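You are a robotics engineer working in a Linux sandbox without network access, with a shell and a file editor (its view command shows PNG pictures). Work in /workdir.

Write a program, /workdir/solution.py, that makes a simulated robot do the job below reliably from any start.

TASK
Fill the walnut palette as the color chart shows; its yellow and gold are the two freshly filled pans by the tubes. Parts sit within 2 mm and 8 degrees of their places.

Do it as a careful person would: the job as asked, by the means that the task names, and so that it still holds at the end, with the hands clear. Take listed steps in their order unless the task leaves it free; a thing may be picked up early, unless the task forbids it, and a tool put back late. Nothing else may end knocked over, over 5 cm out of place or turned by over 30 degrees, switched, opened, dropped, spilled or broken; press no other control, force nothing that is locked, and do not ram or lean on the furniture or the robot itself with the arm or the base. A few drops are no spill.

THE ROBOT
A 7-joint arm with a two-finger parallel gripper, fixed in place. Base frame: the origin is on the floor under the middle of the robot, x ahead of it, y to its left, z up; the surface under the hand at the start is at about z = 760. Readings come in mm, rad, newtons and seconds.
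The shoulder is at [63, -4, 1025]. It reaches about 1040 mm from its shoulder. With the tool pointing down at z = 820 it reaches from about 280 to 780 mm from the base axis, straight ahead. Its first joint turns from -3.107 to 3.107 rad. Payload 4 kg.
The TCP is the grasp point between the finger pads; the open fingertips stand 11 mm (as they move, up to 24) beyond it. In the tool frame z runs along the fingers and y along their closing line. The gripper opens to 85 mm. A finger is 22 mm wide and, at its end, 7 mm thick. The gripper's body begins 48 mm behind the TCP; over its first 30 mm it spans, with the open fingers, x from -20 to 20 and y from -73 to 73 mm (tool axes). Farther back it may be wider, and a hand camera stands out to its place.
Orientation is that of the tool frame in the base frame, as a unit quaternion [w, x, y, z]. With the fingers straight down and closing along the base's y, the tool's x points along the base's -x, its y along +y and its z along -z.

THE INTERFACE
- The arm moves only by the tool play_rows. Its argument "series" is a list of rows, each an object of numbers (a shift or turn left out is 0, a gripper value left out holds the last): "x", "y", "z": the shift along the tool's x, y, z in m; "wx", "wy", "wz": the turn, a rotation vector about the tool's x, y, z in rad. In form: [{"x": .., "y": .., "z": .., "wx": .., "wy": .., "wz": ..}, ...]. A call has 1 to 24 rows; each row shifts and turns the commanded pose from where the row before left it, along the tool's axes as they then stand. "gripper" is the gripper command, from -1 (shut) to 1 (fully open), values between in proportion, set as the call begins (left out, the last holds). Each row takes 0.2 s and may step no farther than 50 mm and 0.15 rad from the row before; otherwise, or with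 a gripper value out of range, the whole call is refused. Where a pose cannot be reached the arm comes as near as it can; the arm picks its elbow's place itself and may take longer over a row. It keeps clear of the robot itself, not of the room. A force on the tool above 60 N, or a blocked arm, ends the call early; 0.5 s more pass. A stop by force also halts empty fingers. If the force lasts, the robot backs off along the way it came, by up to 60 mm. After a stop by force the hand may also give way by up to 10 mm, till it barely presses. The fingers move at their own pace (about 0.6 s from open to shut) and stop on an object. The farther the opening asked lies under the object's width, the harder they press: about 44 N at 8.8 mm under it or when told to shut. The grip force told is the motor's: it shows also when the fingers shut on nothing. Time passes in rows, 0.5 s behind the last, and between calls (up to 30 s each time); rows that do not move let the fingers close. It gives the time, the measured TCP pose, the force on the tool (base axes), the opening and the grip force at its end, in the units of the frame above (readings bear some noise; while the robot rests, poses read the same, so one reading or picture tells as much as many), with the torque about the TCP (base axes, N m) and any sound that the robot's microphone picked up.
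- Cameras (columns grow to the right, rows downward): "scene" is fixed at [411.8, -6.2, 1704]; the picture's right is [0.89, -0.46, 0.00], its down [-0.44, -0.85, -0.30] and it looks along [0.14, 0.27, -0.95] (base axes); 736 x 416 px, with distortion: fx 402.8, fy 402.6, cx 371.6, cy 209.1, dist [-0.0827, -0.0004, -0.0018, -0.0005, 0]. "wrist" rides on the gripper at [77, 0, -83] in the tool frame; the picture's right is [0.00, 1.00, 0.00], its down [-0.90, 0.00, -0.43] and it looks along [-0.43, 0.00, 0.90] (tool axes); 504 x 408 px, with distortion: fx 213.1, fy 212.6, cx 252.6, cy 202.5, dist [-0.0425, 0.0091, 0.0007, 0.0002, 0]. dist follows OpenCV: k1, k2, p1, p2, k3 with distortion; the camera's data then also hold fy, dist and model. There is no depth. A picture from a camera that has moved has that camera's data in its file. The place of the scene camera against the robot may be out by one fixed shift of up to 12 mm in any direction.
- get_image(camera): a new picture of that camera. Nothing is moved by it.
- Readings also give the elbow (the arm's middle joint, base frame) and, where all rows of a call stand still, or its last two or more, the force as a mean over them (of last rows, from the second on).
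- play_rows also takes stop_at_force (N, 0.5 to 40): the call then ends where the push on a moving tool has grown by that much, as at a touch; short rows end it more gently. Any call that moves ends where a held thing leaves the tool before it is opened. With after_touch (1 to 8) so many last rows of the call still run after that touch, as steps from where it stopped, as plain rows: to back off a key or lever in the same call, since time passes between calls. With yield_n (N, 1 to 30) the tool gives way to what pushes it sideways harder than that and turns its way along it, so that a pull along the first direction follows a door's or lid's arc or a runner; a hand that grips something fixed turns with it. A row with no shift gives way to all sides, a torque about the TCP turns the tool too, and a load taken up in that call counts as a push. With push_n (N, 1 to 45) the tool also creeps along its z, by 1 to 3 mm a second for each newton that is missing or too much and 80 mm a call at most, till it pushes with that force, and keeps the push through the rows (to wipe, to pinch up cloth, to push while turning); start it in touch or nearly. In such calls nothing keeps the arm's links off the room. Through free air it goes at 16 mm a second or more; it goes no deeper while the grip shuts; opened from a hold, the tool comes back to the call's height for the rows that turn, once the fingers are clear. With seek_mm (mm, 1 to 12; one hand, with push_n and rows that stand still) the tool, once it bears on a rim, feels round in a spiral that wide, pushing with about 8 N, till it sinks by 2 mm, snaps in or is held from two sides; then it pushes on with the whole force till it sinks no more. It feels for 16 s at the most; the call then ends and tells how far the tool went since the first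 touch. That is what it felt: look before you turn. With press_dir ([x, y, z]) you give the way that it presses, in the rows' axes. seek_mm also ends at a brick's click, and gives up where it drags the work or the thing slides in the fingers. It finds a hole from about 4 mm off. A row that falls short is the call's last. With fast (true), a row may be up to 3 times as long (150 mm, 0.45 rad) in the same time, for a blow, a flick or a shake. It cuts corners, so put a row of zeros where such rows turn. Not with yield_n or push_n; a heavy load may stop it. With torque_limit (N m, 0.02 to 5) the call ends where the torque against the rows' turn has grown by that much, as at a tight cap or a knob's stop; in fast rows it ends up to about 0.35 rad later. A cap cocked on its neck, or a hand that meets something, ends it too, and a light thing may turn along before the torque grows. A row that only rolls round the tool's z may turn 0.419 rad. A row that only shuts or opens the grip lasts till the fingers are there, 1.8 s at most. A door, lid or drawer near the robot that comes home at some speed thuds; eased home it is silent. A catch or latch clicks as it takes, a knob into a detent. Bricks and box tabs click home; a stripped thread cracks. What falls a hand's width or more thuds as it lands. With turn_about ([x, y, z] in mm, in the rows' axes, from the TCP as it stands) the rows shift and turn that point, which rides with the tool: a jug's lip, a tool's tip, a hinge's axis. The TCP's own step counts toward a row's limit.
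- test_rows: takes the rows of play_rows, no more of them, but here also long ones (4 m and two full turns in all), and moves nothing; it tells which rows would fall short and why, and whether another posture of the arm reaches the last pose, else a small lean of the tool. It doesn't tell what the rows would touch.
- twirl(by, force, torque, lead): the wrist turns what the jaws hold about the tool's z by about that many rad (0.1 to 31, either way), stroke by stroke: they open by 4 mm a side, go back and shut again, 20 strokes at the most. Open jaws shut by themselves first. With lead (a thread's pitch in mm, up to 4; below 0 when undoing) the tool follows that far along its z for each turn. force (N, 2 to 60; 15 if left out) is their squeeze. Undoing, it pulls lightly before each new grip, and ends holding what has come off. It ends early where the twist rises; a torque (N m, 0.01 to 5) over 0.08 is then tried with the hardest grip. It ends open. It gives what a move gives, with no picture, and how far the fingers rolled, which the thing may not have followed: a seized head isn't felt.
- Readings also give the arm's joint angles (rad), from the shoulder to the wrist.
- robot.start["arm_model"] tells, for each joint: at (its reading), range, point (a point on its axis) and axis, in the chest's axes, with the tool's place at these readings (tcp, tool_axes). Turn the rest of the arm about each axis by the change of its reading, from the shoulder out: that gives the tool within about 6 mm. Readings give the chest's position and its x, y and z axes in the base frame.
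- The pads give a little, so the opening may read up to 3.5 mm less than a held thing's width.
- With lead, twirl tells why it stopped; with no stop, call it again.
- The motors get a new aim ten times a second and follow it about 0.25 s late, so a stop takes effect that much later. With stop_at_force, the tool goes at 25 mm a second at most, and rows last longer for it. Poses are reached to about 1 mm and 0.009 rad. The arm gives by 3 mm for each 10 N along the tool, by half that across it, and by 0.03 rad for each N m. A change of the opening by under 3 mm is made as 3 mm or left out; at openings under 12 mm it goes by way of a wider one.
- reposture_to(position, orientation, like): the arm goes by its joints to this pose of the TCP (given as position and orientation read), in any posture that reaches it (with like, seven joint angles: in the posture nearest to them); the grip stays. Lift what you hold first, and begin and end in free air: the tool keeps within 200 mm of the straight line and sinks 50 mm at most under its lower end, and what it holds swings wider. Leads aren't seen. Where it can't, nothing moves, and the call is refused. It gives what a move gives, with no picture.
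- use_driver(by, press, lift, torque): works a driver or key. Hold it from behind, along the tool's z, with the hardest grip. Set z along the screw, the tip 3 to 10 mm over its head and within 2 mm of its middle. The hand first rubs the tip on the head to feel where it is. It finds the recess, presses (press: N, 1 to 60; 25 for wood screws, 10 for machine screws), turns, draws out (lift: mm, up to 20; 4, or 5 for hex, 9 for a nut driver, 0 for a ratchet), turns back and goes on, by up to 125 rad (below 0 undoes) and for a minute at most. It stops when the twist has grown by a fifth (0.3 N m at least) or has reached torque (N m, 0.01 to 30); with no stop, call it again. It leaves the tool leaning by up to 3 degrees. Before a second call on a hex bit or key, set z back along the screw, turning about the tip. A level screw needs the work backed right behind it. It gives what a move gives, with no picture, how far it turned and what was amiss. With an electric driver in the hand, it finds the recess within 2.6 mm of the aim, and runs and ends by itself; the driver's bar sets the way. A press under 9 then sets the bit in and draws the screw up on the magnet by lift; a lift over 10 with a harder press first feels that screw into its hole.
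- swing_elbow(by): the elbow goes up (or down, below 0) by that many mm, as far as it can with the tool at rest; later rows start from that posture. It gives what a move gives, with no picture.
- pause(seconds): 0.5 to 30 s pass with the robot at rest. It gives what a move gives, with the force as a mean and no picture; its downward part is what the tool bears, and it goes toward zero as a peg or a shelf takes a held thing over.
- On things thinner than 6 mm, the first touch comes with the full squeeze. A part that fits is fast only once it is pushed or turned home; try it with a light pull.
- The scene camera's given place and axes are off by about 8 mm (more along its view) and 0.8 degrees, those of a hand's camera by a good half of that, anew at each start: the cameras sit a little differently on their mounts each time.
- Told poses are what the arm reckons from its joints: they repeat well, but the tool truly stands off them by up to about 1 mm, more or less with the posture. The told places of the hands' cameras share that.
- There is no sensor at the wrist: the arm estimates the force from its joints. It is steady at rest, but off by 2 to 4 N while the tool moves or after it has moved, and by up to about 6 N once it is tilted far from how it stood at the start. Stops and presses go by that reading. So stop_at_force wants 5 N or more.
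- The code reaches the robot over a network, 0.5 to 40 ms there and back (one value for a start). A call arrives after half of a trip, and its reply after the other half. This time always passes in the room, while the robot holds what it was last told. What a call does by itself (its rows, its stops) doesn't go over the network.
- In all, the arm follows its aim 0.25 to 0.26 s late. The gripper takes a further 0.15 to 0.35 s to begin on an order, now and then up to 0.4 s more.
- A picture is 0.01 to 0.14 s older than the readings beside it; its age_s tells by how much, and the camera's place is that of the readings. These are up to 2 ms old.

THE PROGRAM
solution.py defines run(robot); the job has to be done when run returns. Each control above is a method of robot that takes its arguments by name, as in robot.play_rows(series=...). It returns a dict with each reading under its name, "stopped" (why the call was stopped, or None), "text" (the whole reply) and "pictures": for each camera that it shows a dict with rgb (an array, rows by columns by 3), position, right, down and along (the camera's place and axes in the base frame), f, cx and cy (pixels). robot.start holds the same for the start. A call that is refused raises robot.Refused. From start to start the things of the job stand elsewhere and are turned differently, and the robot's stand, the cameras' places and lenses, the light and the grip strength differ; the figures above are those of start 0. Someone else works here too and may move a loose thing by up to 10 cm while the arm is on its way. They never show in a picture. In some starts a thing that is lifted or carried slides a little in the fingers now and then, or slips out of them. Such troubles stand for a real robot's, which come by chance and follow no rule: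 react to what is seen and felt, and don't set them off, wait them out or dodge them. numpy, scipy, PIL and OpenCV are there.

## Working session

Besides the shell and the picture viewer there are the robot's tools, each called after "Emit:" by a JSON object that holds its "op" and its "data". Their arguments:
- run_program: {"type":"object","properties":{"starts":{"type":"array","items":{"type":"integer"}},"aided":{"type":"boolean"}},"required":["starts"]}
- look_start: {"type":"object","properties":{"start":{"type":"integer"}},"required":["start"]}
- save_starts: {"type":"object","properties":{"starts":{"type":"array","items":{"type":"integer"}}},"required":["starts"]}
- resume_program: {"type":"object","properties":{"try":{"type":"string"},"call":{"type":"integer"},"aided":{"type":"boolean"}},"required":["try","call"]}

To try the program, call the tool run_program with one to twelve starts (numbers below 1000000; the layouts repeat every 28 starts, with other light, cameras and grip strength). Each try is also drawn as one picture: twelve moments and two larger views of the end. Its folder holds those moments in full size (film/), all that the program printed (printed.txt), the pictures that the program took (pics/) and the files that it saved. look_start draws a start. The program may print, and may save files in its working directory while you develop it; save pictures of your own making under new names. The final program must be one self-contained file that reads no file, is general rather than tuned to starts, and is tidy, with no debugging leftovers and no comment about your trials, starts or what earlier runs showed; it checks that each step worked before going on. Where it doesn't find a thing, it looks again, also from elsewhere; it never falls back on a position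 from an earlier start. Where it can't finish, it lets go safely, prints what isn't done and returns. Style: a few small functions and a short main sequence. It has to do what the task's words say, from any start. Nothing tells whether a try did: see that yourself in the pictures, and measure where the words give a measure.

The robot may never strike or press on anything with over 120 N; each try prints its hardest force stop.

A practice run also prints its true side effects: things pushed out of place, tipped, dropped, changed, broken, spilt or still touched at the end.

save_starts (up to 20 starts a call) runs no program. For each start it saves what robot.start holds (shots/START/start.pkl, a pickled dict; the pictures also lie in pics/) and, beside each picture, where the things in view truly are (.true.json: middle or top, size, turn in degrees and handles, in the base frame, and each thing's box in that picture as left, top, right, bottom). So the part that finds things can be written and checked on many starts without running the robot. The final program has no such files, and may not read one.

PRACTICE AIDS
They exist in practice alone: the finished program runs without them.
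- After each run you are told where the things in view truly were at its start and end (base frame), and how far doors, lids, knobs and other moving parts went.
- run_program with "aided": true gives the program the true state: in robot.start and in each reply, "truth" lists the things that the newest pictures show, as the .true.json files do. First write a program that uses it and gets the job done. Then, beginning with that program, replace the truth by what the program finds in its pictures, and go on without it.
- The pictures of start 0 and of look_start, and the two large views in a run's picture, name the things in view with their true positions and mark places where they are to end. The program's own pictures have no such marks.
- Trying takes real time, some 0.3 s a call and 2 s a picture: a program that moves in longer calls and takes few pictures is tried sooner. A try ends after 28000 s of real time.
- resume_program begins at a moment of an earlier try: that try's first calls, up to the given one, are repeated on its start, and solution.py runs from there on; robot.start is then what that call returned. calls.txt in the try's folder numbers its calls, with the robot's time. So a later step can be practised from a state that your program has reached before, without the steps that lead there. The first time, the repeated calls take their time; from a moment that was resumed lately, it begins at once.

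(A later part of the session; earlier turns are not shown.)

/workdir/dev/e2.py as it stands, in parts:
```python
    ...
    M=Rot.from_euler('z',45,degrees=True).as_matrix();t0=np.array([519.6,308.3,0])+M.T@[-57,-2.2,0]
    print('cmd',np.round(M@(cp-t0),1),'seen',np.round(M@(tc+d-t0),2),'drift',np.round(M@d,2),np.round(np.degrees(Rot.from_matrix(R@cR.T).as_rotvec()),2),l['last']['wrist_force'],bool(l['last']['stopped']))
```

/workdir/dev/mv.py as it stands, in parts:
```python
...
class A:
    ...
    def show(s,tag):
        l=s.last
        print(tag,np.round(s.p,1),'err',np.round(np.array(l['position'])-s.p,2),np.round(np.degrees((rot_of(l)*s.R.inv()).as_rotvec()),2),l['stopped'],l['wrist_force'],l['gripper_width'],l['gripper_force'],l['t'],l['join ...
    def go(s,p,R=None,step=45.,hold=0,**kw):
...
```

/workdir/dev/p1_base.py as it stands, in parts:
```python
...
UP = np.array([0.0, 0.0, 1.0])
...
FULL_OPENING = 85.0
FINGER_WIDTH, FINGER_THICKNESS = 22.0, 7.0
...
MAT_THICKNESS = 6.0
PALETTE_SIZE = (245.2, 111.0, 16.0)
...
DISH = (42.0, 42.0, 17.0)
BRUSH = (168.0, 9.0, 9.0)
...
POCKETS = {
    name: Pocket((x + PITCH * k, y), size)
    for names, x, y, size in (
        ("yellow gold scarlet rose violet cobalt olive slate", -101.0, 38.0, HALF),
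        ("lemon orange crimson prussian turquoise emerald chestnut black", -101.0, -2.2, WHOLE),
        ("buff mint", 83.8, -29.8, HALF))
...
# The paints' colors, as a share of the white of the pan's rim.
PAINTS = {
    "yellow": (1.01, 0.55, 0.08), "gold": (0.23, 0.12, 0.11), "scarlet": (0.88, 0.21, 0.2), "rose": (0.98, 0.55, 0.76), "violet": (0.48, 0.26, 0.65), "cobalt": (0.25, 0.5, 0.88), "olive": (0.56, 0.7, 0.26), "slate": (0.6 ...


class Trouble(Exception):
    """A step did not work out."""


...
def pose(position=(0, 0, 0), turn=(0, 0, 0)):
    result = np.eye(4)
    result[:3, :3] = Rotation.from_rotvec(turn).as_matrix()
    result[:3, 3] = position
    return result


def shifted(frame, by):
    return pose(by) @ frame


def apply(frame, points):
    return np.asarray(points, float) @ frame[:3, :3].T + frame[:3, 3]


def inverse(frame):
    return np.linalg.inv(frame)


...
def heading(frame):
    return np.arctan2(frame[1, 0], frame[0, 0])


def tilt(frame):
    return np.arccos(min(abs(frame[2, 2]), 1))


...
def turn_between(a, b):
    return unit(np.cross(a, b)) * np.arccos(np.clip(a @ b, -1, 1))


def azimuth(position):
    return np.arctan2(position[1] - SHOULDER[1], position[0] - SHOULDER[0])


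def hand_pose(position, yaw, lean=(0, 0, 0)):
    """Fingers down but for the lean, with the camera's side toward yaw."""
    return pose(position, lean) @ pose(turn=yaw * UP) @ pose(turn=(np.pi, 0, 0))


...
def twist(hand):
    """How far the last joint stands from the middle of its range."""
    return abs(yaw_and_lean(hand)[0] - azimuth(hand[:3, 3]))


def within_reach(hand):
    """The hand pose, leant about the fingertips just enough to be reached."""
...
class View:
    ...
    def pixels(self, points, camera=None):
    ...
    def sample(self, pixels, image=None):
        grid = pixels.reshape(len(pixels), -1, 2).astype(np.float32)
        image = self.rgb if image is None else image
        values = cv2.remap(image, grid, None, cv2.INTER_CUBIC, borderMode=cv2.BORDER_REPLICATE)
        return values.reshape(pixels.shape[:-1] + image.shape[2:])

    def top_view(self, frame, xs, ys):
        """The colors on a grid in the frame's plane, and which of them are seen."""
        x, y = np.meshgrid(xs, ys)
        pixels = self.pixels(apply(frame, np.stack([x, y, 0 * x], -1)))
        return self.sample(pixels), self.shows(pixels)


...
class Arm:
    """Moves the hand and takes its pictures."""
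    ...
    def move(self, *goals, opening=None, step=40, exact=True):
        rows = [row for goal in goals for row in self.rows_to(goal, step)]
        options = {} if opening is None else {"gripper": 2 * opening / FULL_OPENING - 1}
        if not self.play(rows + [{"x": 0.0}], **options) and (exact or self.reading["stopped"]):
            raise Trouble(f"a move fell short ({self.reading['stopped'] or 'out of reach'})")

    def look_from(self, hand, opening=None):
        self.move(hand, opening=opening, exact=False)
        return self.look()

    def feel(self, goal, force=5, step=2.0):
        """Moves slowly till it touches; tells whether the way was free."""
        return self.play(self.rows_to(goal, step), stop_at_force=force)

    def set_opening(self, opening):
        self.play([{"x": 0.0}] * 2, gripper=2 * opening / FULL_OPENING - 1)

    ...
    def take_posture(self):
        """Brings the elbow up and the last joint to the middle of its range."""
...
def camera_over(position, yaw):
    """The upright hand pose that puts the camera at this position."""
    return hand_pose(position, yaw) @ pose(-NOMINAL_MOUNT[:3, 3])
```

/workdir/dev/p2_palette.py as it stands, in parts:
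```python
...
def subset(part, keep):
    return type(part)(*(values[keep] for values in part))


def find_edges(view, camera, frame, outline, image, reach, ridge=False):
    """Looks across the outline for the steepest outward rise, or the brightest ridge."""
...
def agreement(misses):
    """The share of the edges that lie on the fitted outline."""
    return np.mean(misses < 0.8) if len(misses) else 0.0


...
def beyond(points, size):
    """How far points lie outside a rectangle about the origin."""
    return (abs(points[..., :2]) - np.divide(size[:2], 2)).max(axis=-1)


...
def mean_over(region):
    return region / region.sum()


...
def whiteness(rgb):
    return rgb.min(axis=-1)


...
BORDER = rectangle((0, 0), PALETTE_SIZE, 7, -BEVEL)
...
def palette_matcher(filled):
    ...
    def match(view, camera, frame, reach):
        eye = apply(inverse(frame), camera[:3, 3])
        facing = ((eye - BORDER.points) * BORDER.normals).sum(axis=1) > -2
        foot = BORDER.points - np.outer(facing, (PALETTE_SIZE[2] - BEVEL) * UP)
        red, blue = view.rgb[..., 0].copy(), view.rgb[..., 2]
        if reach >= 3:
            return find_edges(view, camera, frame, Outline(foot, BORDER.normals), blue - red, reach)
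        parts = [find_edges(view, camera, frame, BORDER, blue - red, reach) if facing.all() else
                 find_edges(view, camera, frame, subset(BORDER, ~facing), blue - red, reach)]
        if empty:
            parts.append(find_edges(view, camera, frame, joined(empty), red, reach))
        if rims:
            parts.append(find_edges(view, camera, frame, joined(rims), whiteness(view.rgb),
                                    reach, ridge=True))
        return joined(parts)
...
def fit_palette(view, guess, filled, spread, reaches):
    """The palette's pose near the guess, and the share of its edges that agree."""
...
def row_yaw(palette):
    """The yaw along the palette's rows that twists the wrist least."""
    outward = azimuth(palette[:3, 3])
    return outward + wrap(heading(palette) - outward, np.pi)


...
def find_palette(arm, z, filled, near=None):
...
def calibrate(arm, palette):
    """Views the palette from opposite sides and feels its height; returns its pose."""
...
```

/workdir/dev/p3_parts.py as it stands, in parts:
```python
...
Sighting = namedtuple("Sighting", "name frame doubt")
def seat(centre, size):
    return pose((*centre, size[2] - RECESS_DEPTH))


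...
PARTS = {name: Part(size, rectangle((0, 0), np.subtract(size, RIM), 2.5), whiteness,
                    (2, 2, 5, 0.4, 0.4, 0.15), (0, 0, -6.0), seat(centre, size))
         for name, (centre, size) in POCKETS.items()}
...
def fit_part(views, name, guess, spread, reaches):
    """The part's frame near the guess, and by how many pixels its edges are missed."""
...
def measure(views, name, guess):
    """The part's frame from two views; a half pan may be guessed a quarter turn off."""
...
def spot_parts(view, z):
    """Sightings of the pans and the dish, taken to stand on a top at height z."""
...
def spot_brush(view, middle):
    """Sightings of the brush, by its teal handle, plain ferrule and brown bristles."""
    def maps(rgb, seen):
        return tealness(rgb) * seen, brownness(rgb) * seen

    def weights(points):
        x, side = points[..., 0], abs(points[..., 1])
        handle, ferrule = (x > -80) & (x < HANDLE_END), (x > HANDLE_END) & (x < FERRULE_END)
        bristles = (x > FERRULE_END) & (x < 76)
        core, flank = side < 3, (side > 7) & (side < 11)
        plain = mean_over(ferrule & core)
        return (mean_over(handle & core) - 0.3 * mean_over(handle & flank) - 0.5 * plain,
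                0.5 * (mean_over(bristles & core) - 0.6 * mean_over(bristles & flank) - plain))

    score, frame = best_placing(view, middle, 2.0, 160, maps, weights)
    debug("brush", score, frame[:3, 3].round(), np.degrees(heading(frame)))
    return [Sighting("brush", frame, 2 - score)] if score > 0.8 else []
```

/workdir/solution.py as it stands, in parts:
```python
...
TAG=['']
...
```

```bash
cd /workdir/dev; python3 - <<'E'
s=open('p1_base.py').read()
a=s.index('PAINTS = {');b=s.index('class Trouble')
P={'yellow': (1.01, 0.56, 0.06), 'gold': (0.18, 0.09, 0.08), 'scarlet': (0.88, 0.2, 0.19), 'rose': (0.97, 0.54, 0.75), 'violet': (0.45, 0.23, 0.62), 'cobalt': (0.24, 0.49, 0.87), 'olive': (0.56, 0.69, 0.22), 'slate': (0.59, 0.63, 0.68), 'lemon': (1.06, 0.99, 0.21), 'orange': (1.02, 0.55, 0.23), 'crimson': (0.79, 0.17, 0.22), 'prussian': (0.2, 0.3, 0.7), 'turquoise': (0.22, 0.71, 0.72), 'emerald': (0.25, 0.56, 0.3), 'chestnut': (0.63, 0.35, 0.23), 'black': (0.18, 0.18, 0.19), 'buff': (0.98, 0.9, 0.7), 'mint': (0.44, 0.89, 0.81), 'empty': (0.24, 0.23, 0.23)}
it=[f'"{n}": ({v[0]:.2f}, {v[1]:.2f}, {v[2]:.2f})' for n,v in P.items()]
s=s[:a]+'PAINTS = {\n    '+',\n    '.join(', '.join(it[i:i+3]) for i in range(0,19,3))+'}\n\n\n'+s[b:]
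open('p1_base.py','w').write(s)
s=open('p3_parts.py').read()
s=s.replace("- 0.3 * mean_over(handle & flank)","- 0.6 * mean_over(handle & flank)").replace("if score > 0.8","if score > 0.6")
open('p3_parts.py','w').write(s)
s=open('p2_palette.py').read()
s=s.replace('''        parts = [find_edges(view, camera, frame, BORDER, blue - red, reach) if facing.all() else
                 find_edges(view, camera, frame, subset(BORDER, ~facing), blue - red, reach)]
''','''        parts = [find_edges(view, camera, frame, subset(BORDER, ~facing), blue - red, reach)]
''')
open('p2_palette.py','w').write(s)
E
cat > p4_job.py <<'E'
# ---------------------------------------------------------------- what is known of the desk

CARRY = 20.0                      # the fingertips travel this high above the palette
VIEW_OPENING, CLEARANCE = 58.0, 7.0
SPARE_PLACES = ((-185.0, -30.0), (185.0, -30.0))
SURVEY = ((-220, -85), (0, -85), (220, -85), (220, 35), (0, 35), (-220, 35),
          (-190, 160), (0, 160), (190, 160))
FINGERS_DOWN = pose(turn=(np.pi, 0, 0))


class Desk:
    """The palette's pose, the parts seated in it, and where the others were last seen."""

    def __init__(self, arm, palette):
        self.arm = arm
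        self.palette = palette
        self.filled = {}              # the frames of the seated parts, in the palette's frame
        self.sightings = []
        self.surveys = 0

    @property
    def mat(self):
        return self.palette[2, 3] - PALETTE_SIZE[2]

    def carried(self, hand):
        return shifted(hand, (self.palette[2, 3] + CARRY - hand[2, 3]) * UP)

    def view_from(self, u, v, height, turn=0.0, opening=FULL_OPENING):
        yaw = heading(self.palette) + np.pi / 2 + turn
        return self.arm.look_from(camera_over(apply(self.palette, (u, v, height)), yaw), opening)

    def follow_palette(self, view):
        self.palette, share = fit_palette(view, self.palette, self.filled, 1.5, (2.9, 1.5, 1))
        debug("follow", self.palette[:2, 3].round(1), np.degrees(heading(self.palette)).round(2), share)
        if share < 0.6:
            raise Trouble("the palette is not where it was")

    def check_palette(self):
        try:
            self.follow_palette(self.view_from(0, 45, 170))
        except Trouble:
            self.palette = find_palette(self.arm, self.palette[2, 3], self.filled,
                                        near=self.palette[:3, 3])

    def survey(self):
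        """Looks over the whole work area, each time from somewhat other places."""
        spread, height, turn = ((1, 150, 0), (1.2, 185, 0.3), (1.1, 165, -0.3))[self.surveys % 3]
        self.surveys += 1
        self.sightings = []
        for u, v in SURVEY:
            self.sightings += spot_parts(self.view_from(spread * u, v, height, turn), self.mat)
        self.sightings += spot_brush(self.view_from(0, 10, 280), shifted(self.palette, -5 * UP))

    def last_seen(self, name):
        sighting = best_sighting(self.sightings, name)
        return None if sighting is None else sighting.frame

    def note(self, name, frame):
        self.forget(name)
        self.sightings.append(Sighting(name, frame, 0.0))

    def forget(self, name):
        self.sightings = [sighting for sighting in self.sightings if sighting.name != name]


def best_sighting(sightings, name):
    return min((sighting for sighting in sightings if sighting.name == name),
               key=lambda sighting: sighting.doubt, default=None)


def facing_outward(frame, name):
    """The yaw along the part's x that twists the wrist least."""
    return azimuth(frame[:3, 3]) if name == "dish" else row_yaw(frame)


def sight(desk, name):
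    """Goes to look straight down on a part; returns that view and the part's rough frame."""
    for attempt in range(5):
        if desk.last_seen(name) is None and attempt < 3:
            desk.survey()
        guess = desk.last_seen(name)
        if guess is None:
            break
        above = apply(guess, (PARTS[name].grip[0], 0, 0))
        above[2] = desk.palette[2, 3] + 130
        view = desk.arm.look_from(camera_over(above, facing_outward(guess, name))
                                  @ pose((25, 0, 0)), VIEW_OPENING)
        if name == "brush":
            return view, guess
        sighting = best_sighting(spot_parts(view, desk.mat), name)
        debug("sight", name, sighting and (round(sighting.doubt, 1), (sighting.frame[:2, 3] - guess[:2, 3]).round()))
        if sighting is None:
            desk.forget(name)
            continue
        desk.note(name, sighting.frame)
        if np.linalg.norm(sighting.frame[:2, 3] - guess[:2, 3]) < 25:
            return view, sighting.frame
    raise Trouble("it is not to be seen")


def levelled(desk, name, frame):
    """A frame that is nearly level is made so, and put on the mat or desk if it is near them."""
    if tilt(frame) > np.radians(7):
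        return frame
    x, y, z = frame[:3, 3]
    for ground in (desk.mat, desk.mat - MAT_THICKNESS):
        if abs(ground + PARTS[name].size[2] - z) < 2:
            z = ground + PARTS[name].size[2]
    return pose((x, y, z), heading(frame) * UP)


def locate(desk, name):
    """Measures a part from above and from where the hand stands over it."""
    view, guess = sight(desk, name)
    over = hand_pose(apply(guess, PARTS[name].grip), facing_outward(guess, name))
    views = [view, desk.arm.look_from(desk.carried(over))]
    try:
        frame = levelled(desk, name, measure(views, name, guess))
    except Trouble:
        if name == "brush":
            desk.forget(name)
        raise
    desk.note(name, frame)
    return view, frame


# ---------------------------------------------------------------- gripping

# frame is the part's frame, turned so that the fingers close along its y. A
# square grip lets the part go into its place as it is held.
Grip = namedtuple("Grip", "hand frame turn width square cost")


def clutter(desk, view, name, frame, points):
    """How surely another thing stands at each of these points near a part."""
    part = PARTS[name]
    local = apply(inverse(frame), points)
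    found = np.zeros(points.shape[:-1])
    if name != "brush":
        white = np.median(whiteness(view.sample(view.pixels(apply(frame, part.outline.points)))))
        tops = np.concatenate([points[..., :2], np.full_like(points[..., 2:], frame[2, 3])], -1)
        found = np.clip((whiteness(view.sample(view.pixels(tops))) / white - 0.7) / 0.15, 0, 1)
        own = (np.linalg.norm(local[..., :2], axis=-1) - DISH[0] / 2 if name == "dish"
               else beyond(local, part.size))
        found *= own > 2
        brush = desk.last_seen("brush")
        if brush is not None and "brush" not in desk.filled:
            found += beyond(apply(inverse(brush), points), (BRUSH[0], 22)) < 0
    in_palette = apply(inverse(desk.palette), points)
    return found + ((beyond(in_palette, PALETTE_SIZE) < 0) & (in_palette[..., 2] < -3))


def finger_room(width):
    """Points of the hand's frame that the fingertips need free, with a margin."""
    across = width / 2 + np.arange(0.5, CLEARANCE / 2 + FINGER_THICKNESS + 2)
    x, y = np.meshgrid(np.arange(-FINGER_WIDTH / 2 - 1.5, FINGER_WIDTH / 2 + 2), np.r_[-across, across])
    return np.stack([x, y, 0 * x], -1)


def grips(desk, view, name, frame):
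    """The ways to grip a part, each with what speaks against it."""
    part = PARTS[name]
    steps = {"brush": 2, "dish": 16}.get(name, 4)
    for turn in np.arange(steps) * 2 * np.pi / steps:
        crosswise = name in POCKETS and abs(np.sin(turn)) > 0.5
        turned = frame @ pose(part.grip) @ pose(turn=turn * UP)
        roll = np.clip(np.arcsin(turned[2, 1]), -0.4, 0.4)
        yaw = np.arctan2(-turned[0, 1], turned[1, 1])
        for shift in (0, -3.5, 3.5, -7, 7) if name in POCKETS else (0,):
            hand = within_reach(pose(apply(turned, (shift, 0, 0)), yaw * UP)
                                @ pose(turn=(roll, 0, 0)) @ FINGERS_DOWN)
            width = part.size[0 if crosswise else 1]
            square = not crosswise and max(tilt(hand), tilt(frame)) < np.radians(2.5)
            blocked = clutter(desk, view, name, frame, apply(hand, finger_room(width))).sum()
            cost = (blocked + 12 * (not square) + 150 * turned[2, 1] ** 2 + abs(shift)
                    + 2 * twist(hand) + 100 * (twist(hand) > 2.6))
            yield Grip(hand, frame @ pose(turn=turn * UP), turn, width, square, cost)


def choose_grip(desk, view, name, frame, failed):
    """The best grip, shunning those that are like the ones that failed."""
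    def cost(grip):
        likes = [np.linalg.norm(grip.hand[:3, 3] - hand[:3, 3]) < 3
                 and abs(grip.hand[:3, 1] @ hand[:3, 1]) > 0.95 for hand in failed]
        return grip.cost + 15 * sum(likes)

    grip = min(grips(desk, view, name, frame), key=cost)
    debug("grip", name, round(grip.turn, 1), apply(inverse(grip.frame), grip.hand[:3, 3]).round(1), grip.square, round(grip.cost))
    return grip


def holds(arm, width):
    return width - 4 < arm.opening < width + 3


def pick(desk, name, grip):
    """Grips a part and lifts it; returns the part's frame in the hand's frame."""
    arm = desk.arm
    before = grip.hand @ pose((PARTS[name].grip[2] - 7) * UP)
    arm.move(desk.carried(before), opening=grip.width + CLEARANCE)
    arm.move(before, step=10)
    if not arm.feel(grip.hand):
        short = apply(inverse(arm.hand), grip.hand[:3, 3])[2]
        debug("touched", short)
        if short > 2.5:
            raise Trouble("the fingers met something on their way down")
        arm.move(arm.hand @ pose(-0.8 * UP))
    arm.set_opening(max(grip.width - 10, 0))
    held = inverse(arm.hand) @ grip.frame
    debug("held", held[:3, 3].round(1), round(arm.opening, 1))
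    if not holds(arm, grip.width):
        raise Trouble("the fingers did not close on it")
    held[1, 3] = 0
    arm.move(desk.carried(arm.hand), step=15)
    return held


def let_go(desk):
    """Opens the fingers a little and lifts them clear."""
    arm = desk.arm
    arm.set_opening(min(arm.opening + CLEARANCE, FULL_OPENING))
    arm.move(desk.carried(arm.hand), step=15, exact=False)


# ---------------------------------------------------------------- putting down

def spare_place(desk):
    """The middle of the roomiest patch of bare mat at the nearer end of the palette."""
    for u, v in sorted(SPARE_PLACES, key=lambda place: np.linalg.norm(
            apply(desk.palette, (*place, 0)) - desk.arm.hand[:3, 3])):
        view = desk.view_from(u, v + 20, 132, opening=None)
        middle = desk.palette @ pose((u, v, -10))
        grid = np.arange(-70.0, 71)
        rgb, seen = view.top_view(middle, grid, grid)
        rgb = cv2.GaussianBlur(rgb, (0, 0), 1)
        plain = np.ptp(rgb, axis=-1) < 0.3 * rgb.max(axis=-1)
        step = cv2.morphologyEx(whiteness(rgb), cv2.MORPH_GRADIENT, np.ones((5, 5)))
        bare = np.pad(seen & plain & (step < 0.3 * whiteness(rgb)), 1)
        room = cv2.distanceTransform(np.uint8(bare), cv2.DIST_L2, 5)[1:-1, 1:-1]
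        row, column = np.unravel_index(room.argmax(), room.shape)
        debug("spare", room.max(), u + grid[column], v + grid[row])
        if room.max() > 25:
            break
    return np.r_[apply(middle, (grid[column], grid[row], 0))[:2], desk.mat]


def set_down(desk, name, held):
    """Lays the held part on a bare patch of the mat, to be gripped anew."""
    arm, size = desk.arm, PARTS[name].size
    place, yaw = spare_place(desk), heading(desk.palette) + np.pi / 2
    lean = turn_between((hand_pose(place, yaw) @ held)[:3, 2], UP)
    hand = hand_pose(place, yaw, lean * min(1, 0.3 / (np.linalg.norm(lean) + 1e-9)))
    corners = np.array([(x, y, -1) for x in (-0.5, 0.5) for y in (-0.5, 0.5)]) * size
    if abs((hand @ held)[:3, 0] @ hand[:3, 1]) > 0.7:
        corners = corners[:, (1, 0, 2)]
    hand = shifted(hand, (desk.mat - apply(hand @ held, corners)[:, 2].min()) * UP)
    arm.move(desk.carried(hand), shifted(hand, 9 * UP), step=20)
    arm.feel(hand)
    desk.note(name, pose((arm.hand @ held)[:3, 3], heading(arm.hand @ held) * UP))
    let_go(desk)


def drift_in_hand(view, name, held):
    """How far along the fingers' width the held part shows from where it was gripped."""
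    guess = view.hand @ held
    frame, misses = fit_part([view], name, guess, (3, 0.01, 0.01, 1e-4, 1e-4, 1e-4), (3, 1.5))
    drift = apply(inverse(guess), frame[:3, 3])[0]
    debug("drift", name, round(drift, 2), agreement(misses), len(misses))
    return drift


def seating_hand(desk, name, grip, held):
    """The hand that has the held part over its place, with the fingertips on the palette."""
    part = PARTS[name]
    turn = grip.turn if name == "brush" else np.pi * (part.seat[0, 3] > -10)
    hand = desk.palette @ part.seat @ pose(turn=turn * UP) @ inverse(held)
    return shifted(hand, max(desk.palette[2, 3] - hand[2, 3], 0) * UP)


def insert(desk, name, grip, held):
    """Lowers the held part into its place; tells whether it went in."""
    arm = desk.arm
    for nudge in (0, 0, 1.2, -1.2):
        view = arm.look_from(desk.carried(seating_hand(desk, name, grip, held)))
        desk.follow_palette(view)
        drift_in_hand(view, name, held)
        goal = seating_hand(desk, name, grip, held) @ pose((nudge, 0, 0))
        arm.move(shifted(goal, 7 * UP), step=8)
        error = goal[:3, 3] - arm.hand[:3, 3]
        for force in (5, 9):
            arm.feel(goal, force, step=1.5)
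            short = arm.hand[2, 3] - goal[2, 3]
            debug("insert", name, error.round(1), (goal[:3, 3] - arm.hand[:3, 3]).round(1), np.round(arm.reading["wrist_force"]))
            if short < 1.8:
                return True
        arm.move(desk.carried(goal), step=8)
    return False


def seated(desk, view, name):
    """The part's frame in the palette if the view shows it lying in its place, else None."""
    place = desk.palette @ PARTS[name].seat
    frame, misses = fit_part([view], name, place, (2, 2, 0.01, 1e-4, 1e-4, 0.05), (3, 1.5, 1))
    off = inverse(place) @ frame
    debug("seated", name, off[:2, 3].round(1), np.degrees(heading(off)).round(1), agreement(misses), len(misses))
    if (agreement(misses) > 0.7 and np.linalg.norm(off[:2, 3]) < 1.8
            and abs(heading(off)) < np.radians(6)):
        return inverse(desk.palette) @ frame
    return None


# ---------------------------------------------------------------- the job

def fill(desk, name):
    """Brings one part to its place, by way of the mat if it cannot be gripped squarely."""
    arm, failed = desk.arm, []
    for _ in range(7):
        held = None
        try:
            view, frame = locate(desk, name)
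            grip = choose_grip(desk, view, name, frame, failed)
            failed.append(grip.hand)
            held = pick(desk, name, grip)
            failed.pop()
            if not (grip.square and insert(desk, name, grip, held)):
                set_down(desk, name, held)
                continue
            desk.note(name, desk.palette @ PARTS[name].seat)
            let_go(desk)
            held = None
            view = arm.look_from(desk.carried(arm.hand), FULL_OPENING)
            desk.follow_palette(view)
            frame = seated(desk, view, name)
            if frame is not None:
                desk.filled[name] = frame
                return
        except Trouble as trouble:
            print(f"{name}: {trouble}")
            recover(desk, name, held)


def recover(desk, name, held):
    """Frees the hand and makes sure of the palette's place."""
    arm = desk.arm
    if held is not None and arm.reading["gripper_force"] > 5 and arm.opening > 5:
        arm.move(desk.carried(arm.hand), exact=False)
        set_down(desk, name, held)
    else:
        let_go(desk)
    desk.check_palette()


def next_part(desk, names):
    """Pans before brush and dish, and first those that stand on the spare places."""
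    def urgency(name):
        frame = desk.last_seen(name)
        if name not in POCKETS or frame is None:
            return np.inf
        place = apply(inverse(desk.palette), frame[:3, 3])[:2]
        return np.linalg.norm(np.subtract(SPARE_PLACES, place), axis=1).min()
    return min(names, key=urgency)


def fill_all(desk):
    desk.survey()
    names = [name for name in PARTS if name not in desk.filled]
    while names:
        name = next_part(desk, names)
        names.remove(name)
        fill(desk, name)


E
cat > t_job.py <<'E'
def run(robot):
    t0=time.time()
    robot=Tap(robot);arm=Arm(robot);desk=None
    try:
        arm.take_posture()
        desk=Desk(arm,calibrate(arm,find_palette(arm,782.,{})))
        fill_all(desk)
        for u in (-70,70): desk.view_from(u,20,130)
        print('missing',[n for n in PARTS if n not in desk.filled],round(time.time()-t0))
        report(desk)
    finally:
        dump(mount=arm.mount,palette=desk and desk.palette)
E
cat > dbg.py <<'E'
# ---- development only
import pickle, time
LOG=[];TAG=[''];TAP=[None];LAST={}
def debug(*a):
    open("debug.txt","a").write(f"[{TAP[0].n} p{len(LOG)-1}] "+" ".join(map(str,a)).replace('np.float64','')+"\n")
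def debug_color(f,c): pass
class Tap:
    def __init__(s,r): s._r=r; s.start=r.start; s.Refused=r.Refused; s.last=r.start; s.n=0; TAP[0]=s
    def __getattr__(s,k):
        f=getattr(s._r,k)
        def g(**kw):
            out=f(**kw); s.n+=1
            if k=='get_image':
                LOG.append(dict(n=s.n,pic=dict(out['pictures'][kw['camera']]),truth=out.get('truth'),opening=s.last['gripper_width'],joints=s.last['joint angles'],tag=TAG[0]))
            elif 'position' in out:
                s.last=out
                if out['stopped']: debug('  !!',k,out['stopped'][:150])
            return out
        return g
def dump(**kw): pickle.dump(dict(log=LOG,**kw),open('log.pkl','wb'))
def report(desk): debug('palette',desk.palette[:3,3].round(1),np.degrees(heading(desk.palette)))
E
cat > build.sh <<'E'
cd /workdir/dev; cat p[0-9]_*.py dbg.py t_job.py > ../solution.py; python3 -m pyflakes ../solution.py 2>/dev/null | head; python3 -c "import ast;ast.parse(open('../solution.py').read())"
E
sh build.sh
```

```text
(no output)
```

Emit:
{"op": "run_program", "data": {"starts": [0,6,13], "aided": true}}

```text
start 0: the program ran to its end; ended at 798 s after 612 calls; force stops 0; side effects: none; picture: runs/011_start0/film.png
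truly, at the start (base frame, mm): arylide yellow deep half pan middle [545.0, 505.0, 765.0], turned 105.0 degrees; quinacridone gold half pan middle [515.0, 466.0, 765.0], turned 61.0 degrees; scarlet half pan middle [700.0, 229.0, 769.0], turned -119.0 degrees; rose half pan middle [335.0, 410.0, 771.0], turned 125.0 degrees; violet half pan middle [742.0, 139.0, 771.0], turned 20.0 degrees; cobalt half pan middle [583.0, 141.0, 771.0], turned 5.0 degrees; olive half pan middle [360.0, 530.0, 771.0], turned 64.0 degrees; slate half pan middle [348.0, 323.0, 771.0], turned 146.0 degrees; lemon whole pan middle [689.0, 84.0, 771.0], turned -77.0 degrees; orange whole pan middle [398.0, 476.0, 771.0], turned 42.0 degrees; crimson whole pan middle [611.0, 173.0, 771.0], turned 48.0 degrees; prussian whole pan middle [307.0, 474.0, 771.0], turned 38.0 degrees; turquoise whole pan middle [596.0, 94.0, 771.0], turned 37.0 degrees; emerald whole pan middle [303.0, 352.0, 771.0], turned -37.0 degrees; chestnut whole pan middle [430.0, 444.0, 771.0], turned 36.0 degrees; black whole pan middle [643.0, 141.0, 771.0], turned 54.0 degrees
truly, at the end (base frame, mm): arylide yellow deep half pan middle [476.0, 407.0, 782.0], turned 45.0 degrees; quinacridone gold half pan middle [492.0, 391.0, 782.0], turned 45.0 degrees; scarlet half pan middle [507.0, 375.0, 782.0], turned -135.0 degrees; rose half pan middle [522.0, 360.0, 782.0], turned 45.0 degrees; violet half pan middle [538.0, 344.0, 782.0], turned 45.0 degrees; cobalt half pan middle [387.0, 411.0, 771.0], turned 135.0 degrees; olive half pan middle [569.0, 313.0, 782.0], turned -135.0 degrees; slate half pan middle [584.0, 297.0, 782.0], turned -135.0 degrees; lemon whole pan middle [448.0, 378.0, 782.0], turned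 -135.0 degrees; orange whole pan middle [464.0, 363.0, 782.0], turned -136.0 degrees; crimson whole pan middle [480.0, 347.0, 782.0], turned 45.0 degrees; prussian whole pan middle [495.0, 332.0, 782.0], turned -135.0 degrees; turquoise whole pan middle [379.0, 458.0, 771.0], turned 135.0 degrees; emerald whole pan middle [525.0, 300.0, 782.0], turned 45.0 degrees; chestnut whole pan middle [541.0, 285.0, 782.0], turned 44.0 degrees; black whole pan middle [557.0, 269.0, 782.0], turned -135.0 degrees
violet: a move fell short (out of reach)
brush: its outline is not clear
brush: its outline is not clear
brush: the fingers did not close on it
brush: the fingers did not close on it
brush: the fingers did not close on it
brush: the fingers did not close on it
missing ['brush'] 1128

start 6: the program ran to its end; ended at 600 s after 456 calls; force stops 0; side effects: none; picture: runs/011_start6/film.png
truly, at the start (base frame, mm): arylide yellow deep half pan middle [596.0, 66.0, 765.0], turned -36.0 degrees; quinacridone gold half pan middle [598.0, 10.0, 765.0], turned 12.0 degrees; scarlet half pan middle [462.0, -222.0, 771.0], turned -170.0 degrees; rose half pan middle [429.0, 164.0, 771.0], turned 80.0 degrees; violet half pan middle [468.0, -300.0, 771.0], turned -2.0 degrees; cobalt half pan middle [338.0, -210.0, 771.0], turned -2.0 degrees; olive half pan middle [483.0, 236.0, 769.0], turned 143.0 degrees; slate half pan middle [338.0, 110.0, 771.0], turned 2.0 degrees; lemon whole pan middle [379.0, -307.0, 771.0], turned -138.0 degrees; orange whole pan middle [511.0, 174.0, 769.0], turned 24.0 degrees; crimson whole pan middle [404.0, -210.0, 771.0], turned 3.0 degrees; prussian whole pan middle [436.0, 239.0, 769.0], turned 38.0 degrees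; turquoise whole pan middle [345.0, -244.0, 771.0], turned 18.0 degrees; emerald whole pan middle [300.0, 159.0, 771.0], turned 96.0 degrees; chestnut whole pan middle [468.0, 110.0, 771.0], turned -9.0 degrees; black whole pan middle [404.0, -255.0, 771.0], turned 9.0 degrees
truly, at the end (base frame, mm): quinacridone gold half pan middle [475.0, 29.0, 782.0], turned 180.0 degrees; scarlet half pan middle [473.0, 7.0, 782.0], turned -180.0 degrees; rose half pan middle [474.0, -15.0, 782.0], turned 0.0 degrees; violet half pan middle [474.0, -36.0, 782.0], turned 0.0 degrees; cobalt half pan middle [474.0, -58.0, 782.0], turned -180.0 degrees; olive half pan middle [474.0, -81.0, 782.0], turned 179.0 degrees; slate half pan middle [473.0, -103.0, 782.0], turned -1.0 degrees; lemon whole pan middle [435.0, 52.0, 782.0], turned 180.0 degrees; orange whole pan middle [435.0, 29.0, 782.0], turned -180.0 degrees; crimson whole pan middle [433.0, 6.0, 782.0], turned 0.0 degrees; prussian whole pan middle [434.0, -15.0, 782.0], turned 0.0 degrees; turquoise whole pan middle [433.0, -37.0, 782.0], turned 0.0 degrees; emerald whole pan middle [435.0, -59.0, 782.0], turned 180.0 degrees; chestnut whole pan middle [433.0, -81.0, 782.0], turned 0.0 degrees; black whole pan middle [433.0, -103.0, 782.0], turned -180.0 degrees; buff half pan middle [406.0, -134.0, 782.0], turned -180.0 degrees
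missing [] 832

start 13: the program ran to its end; ended at 769 s after 595 calls; force stops 0; side effects: none; picture: runs/011_start13/film.png
truly, at the start (base frame, mm): arylide yellow deep half pan middle [512.0, 418.0, 765.0], turned 25.0 degrees; quinacridone gold half pan middle [535.0, 324.0, 765.0], turned 26.0 degrees; scarlet half pan middle [621.0, 112.0, 771.0], turned 46.0 degrees; rose half pan middle [288.0, 293.0, 771.0], turned -125.0 degrees; violet half pan middle [712.0, 19.0, 765.0], turned 41.0 degrees; cobalt half pan middle [467.0, 1.0, 768.0], turned 144.0 degrees; olive half pan middle [317.0, 386.0, 771.0], turned -123.0 degrees; slate half pan middle [303.0, 246.0, 771.0], turned 47.0 degrees; lemon whole pan middle [622.0, -30.0, 771.0], turned -118.0 degrees; orange whole pan middle [370.0, 401.0, 771.0], turned -48.0 degrees; crimson whole pan middle [576.0, 67.0, 771.0], turned 48.0 degrees; prussian whole pan middle [258.0, 323.0, 771.0], turned -48.0 degrees; turquoise whole pan middle [561.0, -12.0, 771.0], turned 37.0 degrees; emerald whole pan middle [238.0, 279.0, 771.0], turned -113.0 degrees; chestnut whole pan middle [394.0, 338.0, 771.0], turned 36.0 degrees; black whole pan middle [607.0, 35.0, 771.0], turned 54.0 degrees
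truly, at the end (base frame, mm): arylide yellow deep half pan middle [439.0, 301.0, 785.0], turned -142.0 degrees; quinacridone gold half pan middle [454.0, 288.0, 786.0], turned -107.0 degrees; scarlet half pan middle [471.0, 271.0, 782.0], turned 45.0 degrees; rose half pan middle [486.0, 255.0, 782.0], turned -135.0 degrees; violet half pan middle [501.0, 239.0, 782.0], turned 45.0 degrees; cobalt half pan middle [518.0, 223.0, 782.0], turned 45.0 degrees; olive half pan middle [533.0, 208.0, 782.0], turned 46.0 degrees; slate half pan middle [549.0, 192.0, 782.0], turned -135.0 degrees; lemon whole pan middle [411.0, 273.0, 782.0], turned -136.0 degrees; orange whole pan middle [427.0, 258.0, 782.0], turned -135.0 degrees; crimson whole pan middle [442.0, 242.0, 782.0], turned 44.0 degrees; prussian whole pan middle [458.0, 226.0, 782.0], turned -135.0 degrees; turquoise whole pan middle [473.0, 211.0, 782.0], turned 45.0 degrees; emerald whole pan middle [489.0, 195.0, 782.0], turned 45.0 degrees; chestnut whole pan middle [504.0, 180.0, 782.0], turned 44.0 degrees; black whole pan middle [520.0, 164.0, 782.0], turned -136.0 degrees
slate: it is not to be seen
brush: its outline is not clear
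missing [] 1076
```

```bash
cd /workdir/runs; grep -v 'follow\|as was asked' 011_start0/debug.txt | cut -c1-130 | head -230
```

```text
[3 p0] palette 0.9346849 [(0.5562700964630225), (0.842443729903537)]
[13 p5] mount [-2.4143e+00  3.7400e+00  5.0000e-04 -1.8433e+00  1.5177e+00  1.1752e+00
 -1.9000e-03 -7.7000e-03 -3.6000e-03] 0.8453177257525084 0.3801171271241968
[17 p5] rise [0.         0.         0.11527804]
[17 p5] mount [-0.0006  0.0007 -0.      0.0014 -0.0066  0.     -0.     -0.      0.    ] 0.8436454849498328 0.38112084789757006
[37 p15] brush 0.93898404 [459. 154. 777.] -53.97170563492222
[39 p16] sight black ((1.2), array([-0.,  0.]))
[41 p17] measure black [641.9 140.7 775.8] 0.3 1.0 72
[41 p17] grip black 3.1 [ 0.  0. -6.] True 2
[45 p17] held [-0.2  1.2 -5.7] 30.1
[49 p18] drift black 0.16 1.0 14
[51 p18] insert black [-0.2 -0.5 -7. ] [-0.6 -0.4 -0. ] [-2.  0.  1.]
[55 p19] seated black [-0.2  0.8] -0.1 1.0 36
[58 p20] sight crimson ((1.4), array([0., 0.]))
[60 p21] measure crimson [610.2 172.4 776.4] 0.7 1.0 72
[60 p21] grip crimson 3.1 [-0.  0. -6.] True 2
[64 p21] held [-0.4  1.  -5.4] 30.1
[67 p22] drift crimson 0.04 0.7142857142857143 14
[69 p22] insert crimson [-0.7 -0.8 -8.7] [-0.7  0.3 -1.1] [0. 1. 1.]
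[73 p23] seated crimson [0.5 0.9] 0.1 1.0 36
[75 p24] sight buff ((3.2), array([-0.,  1.]))
[78 p25] measure buff [383.9 398.9 775.8] 2.0 1.0 48
[78 p25] grip buff 3.1 [-0.  0. -6.] True 7
[83 p25] held [-0.4  0.8 -6. ] 19.2
[87 p26] drift buff -0.21 0.8333333333333334 6
[89 p26] insert buff [-0.6 -0.6 -7.2] [-0.9 -0.4 -2.5] [ 0. -1. -2.]
[90 p26] insert buff [-0.6 -0.6 -7.2] [ 0.7  0.2 -0.5] [-0. -1. -2.]
[94 p27] seated buff [-0.6 -0.4] 0.2 1.0 24
[96 p28] sight rose ((1.5), array([0., 0.]))
[98 p29] measure rose [334.5 410.3 776. ] 2.0 1.0 48
[98 p29] grip rose 0.0 [ 0. -0. -6.] True 1
[102 p29] held [-0.4  0.5 -5.3] 19.2
[105 p30] drift rose 0.36 0.16666666666666666 6
[107 p30] insert rose [ 0.6  0.1 -7.6] [ 0.7  0.3 -0.7] [-0. -0.  1.]
[111 p31] seated rose [-0.8 -0.5] 0.4 1.0 24
[113 p32] sight cobalt ((1.4), array([-0.,  0.]))
[115 p33] measure cobalt [582.5 140.7 776. ] 0.9 1.0 48
[115 p33] grip cobalt 0.0 [ 0.  0. -6.] True 3
[119 p33] held [-0.4  0.2 -6. ] 19.2
[122 p34] drift cobalt -0.19 1.0 6
[124 p34] insert cobalt [-0.  -0.1 -7.1] [-0.  -0.4 -0.6] [-0. -0.  0.]
[128 p35] seated cobalt [-0.5  0.7] -0.2 1.0 24
[130 p36] sight orange ((1.7), array([0., 0.]))
[132 p37] measure orange [397.5 475.7 775.1] 0.3 1.0 72
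[132 p37] grip orange 0.0 [-0. -0. -6.] True 3
[136 p37] held [-0.5 -0.9 -5.5] 30.1
[140 p38] drift orange 0.9 1.0 14
[142 p38] insert orange [-0.  -0.8 -7.5] [-0.  -0.4 -0.3] [ 1.  0. -1.]
[146 p39] seated orange [-0.3  0.2] 0.4 1.0 36
[148 p40] sight mint ((2.1), array([-0.,  0.]))
[150 p41] measure mint [687.2 185.9 776.3] 0.7 1.0 48
[150 p41] grip mint 3.1 [ 0. -0. -6.] True 2
[154 p41] held [ 0.4 -0.4 -5.8] 19.2
[158 p42] drift mint 0.08 0.16666666666666666 6
[160 p42] insert mint [ 0.4 -0.5 -7. ] [ 0.2 -0.6 -0.3] [-1. -0.  1.]
[164 p43] seated mint [0.  0.3] -0.1 1.0 24
[166 p44] sight chestnut ((1.1), array([-0., -0.]))
[168 p45] measure chestnut [428.7 444.1 776.6] 1.1 0.9861111111111112 72
[168 p45] grip chestnut 0.0 [-0.  0. -6.] True 3
[172 p45] held [-0.7 -1.1 -5.8] 30.1
[175 p46] drift chestnut -0.26 0.8571428571428571 14
[177 p46] insert chestnut [ 0.3 -0.4 -7.3] [ 0.2 -0.5  0.1] [-0.  1.  1.]
[181 p47] seated chestnut [-0.   0.7] -1.0 1.0 36
[184 p48] sight turquoise ((1.3), array([0., 0.]))
[186 p49] measure turquoise [595.3  94.  776.3] 1.1 1.0 72
[186 p49] grip turquoise 3.1 [-0.  0. -6.] True 2
[190 p49] held [ 0.4 -0.2 -6.2] 30.1
[193 p50] drift turquoise 0.4 1.0 14
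[195 p50] insert turquoise [-0.2 -0.4 -7.6] [-0.3 -1.1  0.1] [0. 1. 1.]
[199 p51] seated turquoise [-0.7  0.5] -0.1 1.0 36
[202 p52] sight prussian ((3.0), array([0., 1.]))
[204 p53] measure prussian [306.2 473.7 775.8] 0.8 1.0 72
[204 p53] grip prussian 0.0 [ 0.  0. -6.] True 2
[208 p53] held [-1.2 -2.3 -5.5] 30.1
[212 p54] drift prussian -0.72 0.42857142857142855 14
[214 p54] insert prussian [-0.2 -1.1 -7.7] [-0.8 -1.1 -3.7] [-2.  0.  3.]
[215 p54] insert prussian [-0.2 -1.1 -7.7] [-0.8 -1.1 -3.7] [-2.  0.  3.]
[218 p55] drift prussian -0.77 0.2857142857142857 14
[220 p55] insert prussian [-0.2 -1.  -8. ] [-0.4 -1.1 -3.6] [-1. -2.  3.]
[221 p55] insert prussian [-0.2 -1.  -8. ] [-0.4 -1.1 -3.6] [-2. -2.  4.]
[224 p56] drift prussian -0.8 0.07142857142857142 14
[226 p56] insert prussian [-0.9 -1.3 -8. ] [-0.4 -1.  -3.9] [ 0. -0.  0.]
[227 p56] insert prussian [-0.9 -1.3 -8. ] [-0.5 -0.8 -3.6] [-1.  0.  6.]
[230 p57] drift prussian -0.12 1.0 14
[232 p57] insert prussian [-0.3 -0.8 -8.2] [-0.4 -0.2 -7.9] [-1. -1.  1.]
[233 p57] insert prussian [-0.3 -0.8 -8.2] [-0.4 -0.3 -7.6] [-2. -0.  1.]
[236 p58] spare 50.95349 -205.0 -14.0
[242 p59] sight prussian ((1.6), array([-0., -0.]))
[244 p60] measure prussian [363.2 443.  775.7] 1.1 1.0 72
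[244 p60] grip prussian 0.0 [ 0.  0. -6.] True 0
[248 p60] held [ 0.3 -0.  -6.6] 29.4
[251 p61] drift prussian -1.58 0.0 13
[253 p61] insert prussian [-0.6 -0.2 -6.3] [-0.5 -0.   0.4] [-2.  0.  1.]
[257 p62] seated prussian [0.3 0.7] 0.4 1.0 36
[259 p63] sight lemon ((1.8), array([ 0., -0.]))
[261 p64] measure lemon [688.   83.6 776. ] 0.4 1.0 72
[261 p64] grip lemon 0.0 [ 0.  0. -6.] True 0
[265 p64] held [-1.7  0.5 -7.6] 30.1
[268 p65] drift lemon -0.05 0.0 13
[270 p65] insert lemon [-0.1 -0.1 -6. ] [ 0.  -0.3 -4.4] [-0. -1.  1.]
[271 p65] insert lemon [-0.1 -0.1 -6. ] [-0.6  0.2 -0.3] [-1.  0.  1.]
[275 p66] seated lemon [0.2 0.1] -0.1 1.0 36
[277 p67] sight emerald ((1.4), array([ 0., -0.]))
[279 p68] measure emerald [301.9 352.3 776.1] 0.7 1.0 72
[279 p68] grip emerald 0.0 [ 0.  0. -6.] True 0
[283 p68] held [-0.3 -0.8 -7.2] 30.1
[286 p69] drift emerald -0.66 0.35714285714285715 14
[288 p69] insert emerald [-0.6  1.2 -7.4] [-0.6  1.2 -2.2] [-2. -1.  2.]
[289 p69] insert emerald [-0.6  1.2 -7.4] [-0.5  1.  -2. ] [-1. -1.  2.]
[292 p70] drift emerald -0.48 1.0 14
[294 p70] insert emerald [-0.5  1.2 -7.3] [-0.8  1.1 -2. ] [-1. -0.  4.]
[295 p70] insert emerald [-0.5  1.2 -7.3] [-0.6  1.  -1.8] [-1. -0.  3.]
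[298 p71] drift emerald -0.54 0.9230769230769231 13
[300 p71] insert emerald [-1.   1.2 -7.4] [-0.8  1.3 -0.3] [ 0.  0. -1.]
[304 p72] seated emerald [-0.1 -0.1] -0.2 1.0 36
[306 p73] sight slate ((2.1), array([ 0., -0.]))
[308 p74] measure slate [348.2 323.4 776.8] 2.0 1.0 48
[308 p74] grip slate 0.0 [ 0.  0. -6.] True 0
[312 p74] held [ 0.1 -1.  -6.3] 19.2
[315 p75] drift slate -0.84 0.3333333333333333 6
[317 p75] insert slate [-0.6  1.3 -7.7] [-0.9  1.1 -2.9] [-1. -1.  1.]
[318 p75] insert slate [-0.6  1.3 -7.7] [-1.   1.1 -2.9] [-1. -1.  2.]
[321 p76] drift slate -0.88 0.16666666666666666 6
[323 p76] insert slate [-0.2  1.7 -7.7] [-0.5  1.4 -2.8] [-0. -1.  3.]
[324 p76] insert slate [-0.2  1.7 -7.7] [-0.6  1.4 -2.8] [-0. -1.  2.]
[327 p77] drift slate -0.75 0.16666666666666666 6
[329 p77] insert slate [-0.4  1.2 -7.9] [-0.4  1.7 -1.8] [-2. -2.  3.]
[330 p77] insert slate [-0.4  1.2 -7.9] [-0.1  0.3 -0.3] [-2. -1.  3.]
[334 p78] seated slate [-1.2 -0.1] 0.1 1.0 24
[336 p79] sight scarlet ((1.0), array([1., 1.]))
[338 p80] measure scarlet [701.1 230.5 773.7] 21.0 1.0 48
[338 p80] grip scarlet 4.7 [-0.  0. -6.] False 17
[342 p80] held [ 1.1  0.2 -4.6] 16.3
[345 p81] spare 63.0 192.0 -27.0
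[351 p82] sight scarlet ((1.2), array([-1., -2.]))
[353 p83] measure scarlet [635.9 152.7 776.1] 2.2 1.0 48
[353 p83] grip scarlet 3.1 [ 0.  0. -6.] True 2
[357 p83] held [-0.1  1.1 -5.9] 19.2
[360 p84] drift scarlet -0.21 0.16666666666666666 6
[362 p84] insert scarlet [ 0.3 -0.2 -6.9] [-0.  -0.4 -0.5] [-1.  0.  2.]
[366 p85] seated scarlet [-1.   0.1] 0.1 1.0 24
[368 p86] sight olive ((1.8), array([0., 0.]))
[370 p87] measure olive [359.3 529.5 776. ] 1.2 1.0 48
[370 p87] grip olive 3.1 [-0.  0. -6.] True 3
[374 p87] held [ 1.1 -0.5 -7. ] 19.2
[378 p88] drift olive -2.77 0.8 5
[380 p88] insert olive [ 0.2 -0.2 -6.9] [ 0.3 -0.1 -0.1] [-2. -0.  1.]
[384 p89] seated olive [-0.9  0.4] 0.2 1.0 24
[387 p90] sight violet ((4.3), array([-0., -0.]))
[389 p91] measure violet [741.8 138.4 776.1] 3.6 1.0 48
[389 p91] grip violet 3.1 [ 7.  0. -6.] True 15
[393 p91] held [-6.7  0.1 -6.9] 19.2
[396 p92] drift violet 0.43 1.0 6
[398 p92] insert violet [ 1.1 -0.7 -5.5] [ 0.8 -0.6 -4.4] [-1. -1.  0.]
[399 p92] insert violet [ 1.1 -0.7 -5.5] [ 0.4 -0.6 -4.2] [-3.  0.  6.]
[403 p93] spare 37.562794 -167.0 -37.0
[411 p95] sight violet ((1.0), array([ 0., -0.]))
[413 p96] measure violet [370.4 395.  775.6] 2.9 1.0 48
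[413 p96] grip violet 0.0 [-0.  0. -6.] True 0
[417 p96] held [-0.5 -1.1 -6. ] 18.9
[420 p97] drift violet -1.05 0.6 5
[422 p97] insert violet [-0.8 -0.5 -8. ] [-1.2 -0.8 -2.4] [-3.  1.  3.]
[423 p97] insert violet [-0.8 -0.5 -8. ] [-1.2 -0.7 -2.4] [-3.  1.  2.]
[426 p98] drift violet -1.15 0.6 5
[428 p98] insert violet [-0.6 -0.6 -7.9] [-1.2 -0.7 -2.5] [-2.  0. -0.]
[429 p98] insert violet [-0.6 -0.6 -7.9] [ 0.6 -0.2 -0.5] [-1.  0.  1.]
[433 p99] seated violet [-0.7 -0.4] -0.2 1.0 24
[435 p100] sight gold ((0.7), array([ 1., -4.]))
[437 p101] measure gold [514.7 465.5 770.4] 1.9 1.0 48
[437 p101] grip gold 3.1 [ 0. -0. -6.] True 3
[441 p101] held [ 0.1 -0.3 -6.1] 19.2
[444 p102] drift gold 0.02 0.8 5
[446 p102] insert gold [ 0.3  0.7 -6.8] [-0.2  0.3 -0.6] [-1.  1.  0.]
[450 p103] seated gold [-0. -0.] 0.8 1.0 24
[452 p104] sight yellow ((1.2), array([ 3., -2.]))
[454 p105] measure yellow [545.2 505.5 771.6] 3.7 1.0 48
[454 p105] grip yellow 0.0 [ 0.  0. -6.] True 1
[458 p105] held [ 0.2  0.2 -6.7] 19.2
[461 p106] drift yellow 0.08 0.0 6
[463 p106] insert yellow [ 0.3 -0.1 -5.8] [ 0.1 -0.3 -0.4] [-2. -1.  2.]
[467 p107] seated yellow [-0.7  0.3] 0.1 1.0 24
[471 p109] measure brush [457.1 154.5 763.7] 13.4 0.609375 64
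[495 p120] brush 0.95063984 [458. 154. 777.] -54.23336865913954
[499 p122] measure brush [452.4 155.9 770.6] 0.1 0.625 64
[523 p133] brush 1.0151794 [425. 247. 777.] -45.25812227797809
[527 p135] measure brush [422.3 246.9 781.1] 0.3 0.9375 64
[527 p135] grip brush 0.0 [-12.   0.  -7.] True 3
[531 p135] held [12.7  0.1 -8.2] 8.3
[534 p136] drift brush -0.55 1.0 10
[536 p136] insert brush [ 0.2 -0.2 -6. ] [-0.2 -0.5 -0.4] [-2.  0.  3.]
[540 p137] seated brush [-0.5 -1.1] -0.2 0.625 32
[544 p139] measure brush [479.  289.9 787.9] 0.1 0.84375 64
[544 p139] grip brush 0.0 [-12.   0.  -7.] True 3
[548 p139] held [11.6  2.1 -2.2] 0.0
[556 p142] measure brush [478.6 290.  787.7] 0.2 0.875 64
[556 p142] grip brush 0.0 [-12.   0.  -7.] True 3
[559 p142] touched 2.0104583113143235
[561 p142] held [12.3  1.6 -1.5] 0.0
[569 p145] measure brush [478.6 290.1 787.3] 0.4 0.8125 64
[569 p145] grip brush 0.0 [-12.   0.  -7.] True 3
[572 p145] touched 2.2668147102882585
[574 p145] held [12.   0.9 -1.2] 0.0
[582 p148] measure brush [479.6 291.  787.7] 0.3 0.765625 64
[582 p148] grip brush 0.0 [-12.   0.  -7.] True 3
[585 p148] touched 1.7871303574944477
[587 p148] held [12.2  0.9 -2. ] 0.0
[593 p150] sight dish ((0.2), array([-1., -0.]))
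[595 p151] measure dish [497.1 131.7 783.9] 1.0 1.0 80
[595 p151] grip dish 1.2 [ -0.   0. -10.] True 20
[599 p151] held [ -0.4  -1.3 -10.3] 40.6
[602 p152] drift dish -0.2 1.0 15
[604 p152] insert dish [-0.3 -0.6 -5.7] [-0.5 -0.8 -0.9] [-3.  0.  3.]
[608 p153] seated dish [0.6 0.6] -0.0 0.975 40
[612 p155] palette [519.9 307.5 782.1] -45.21435677133399
```

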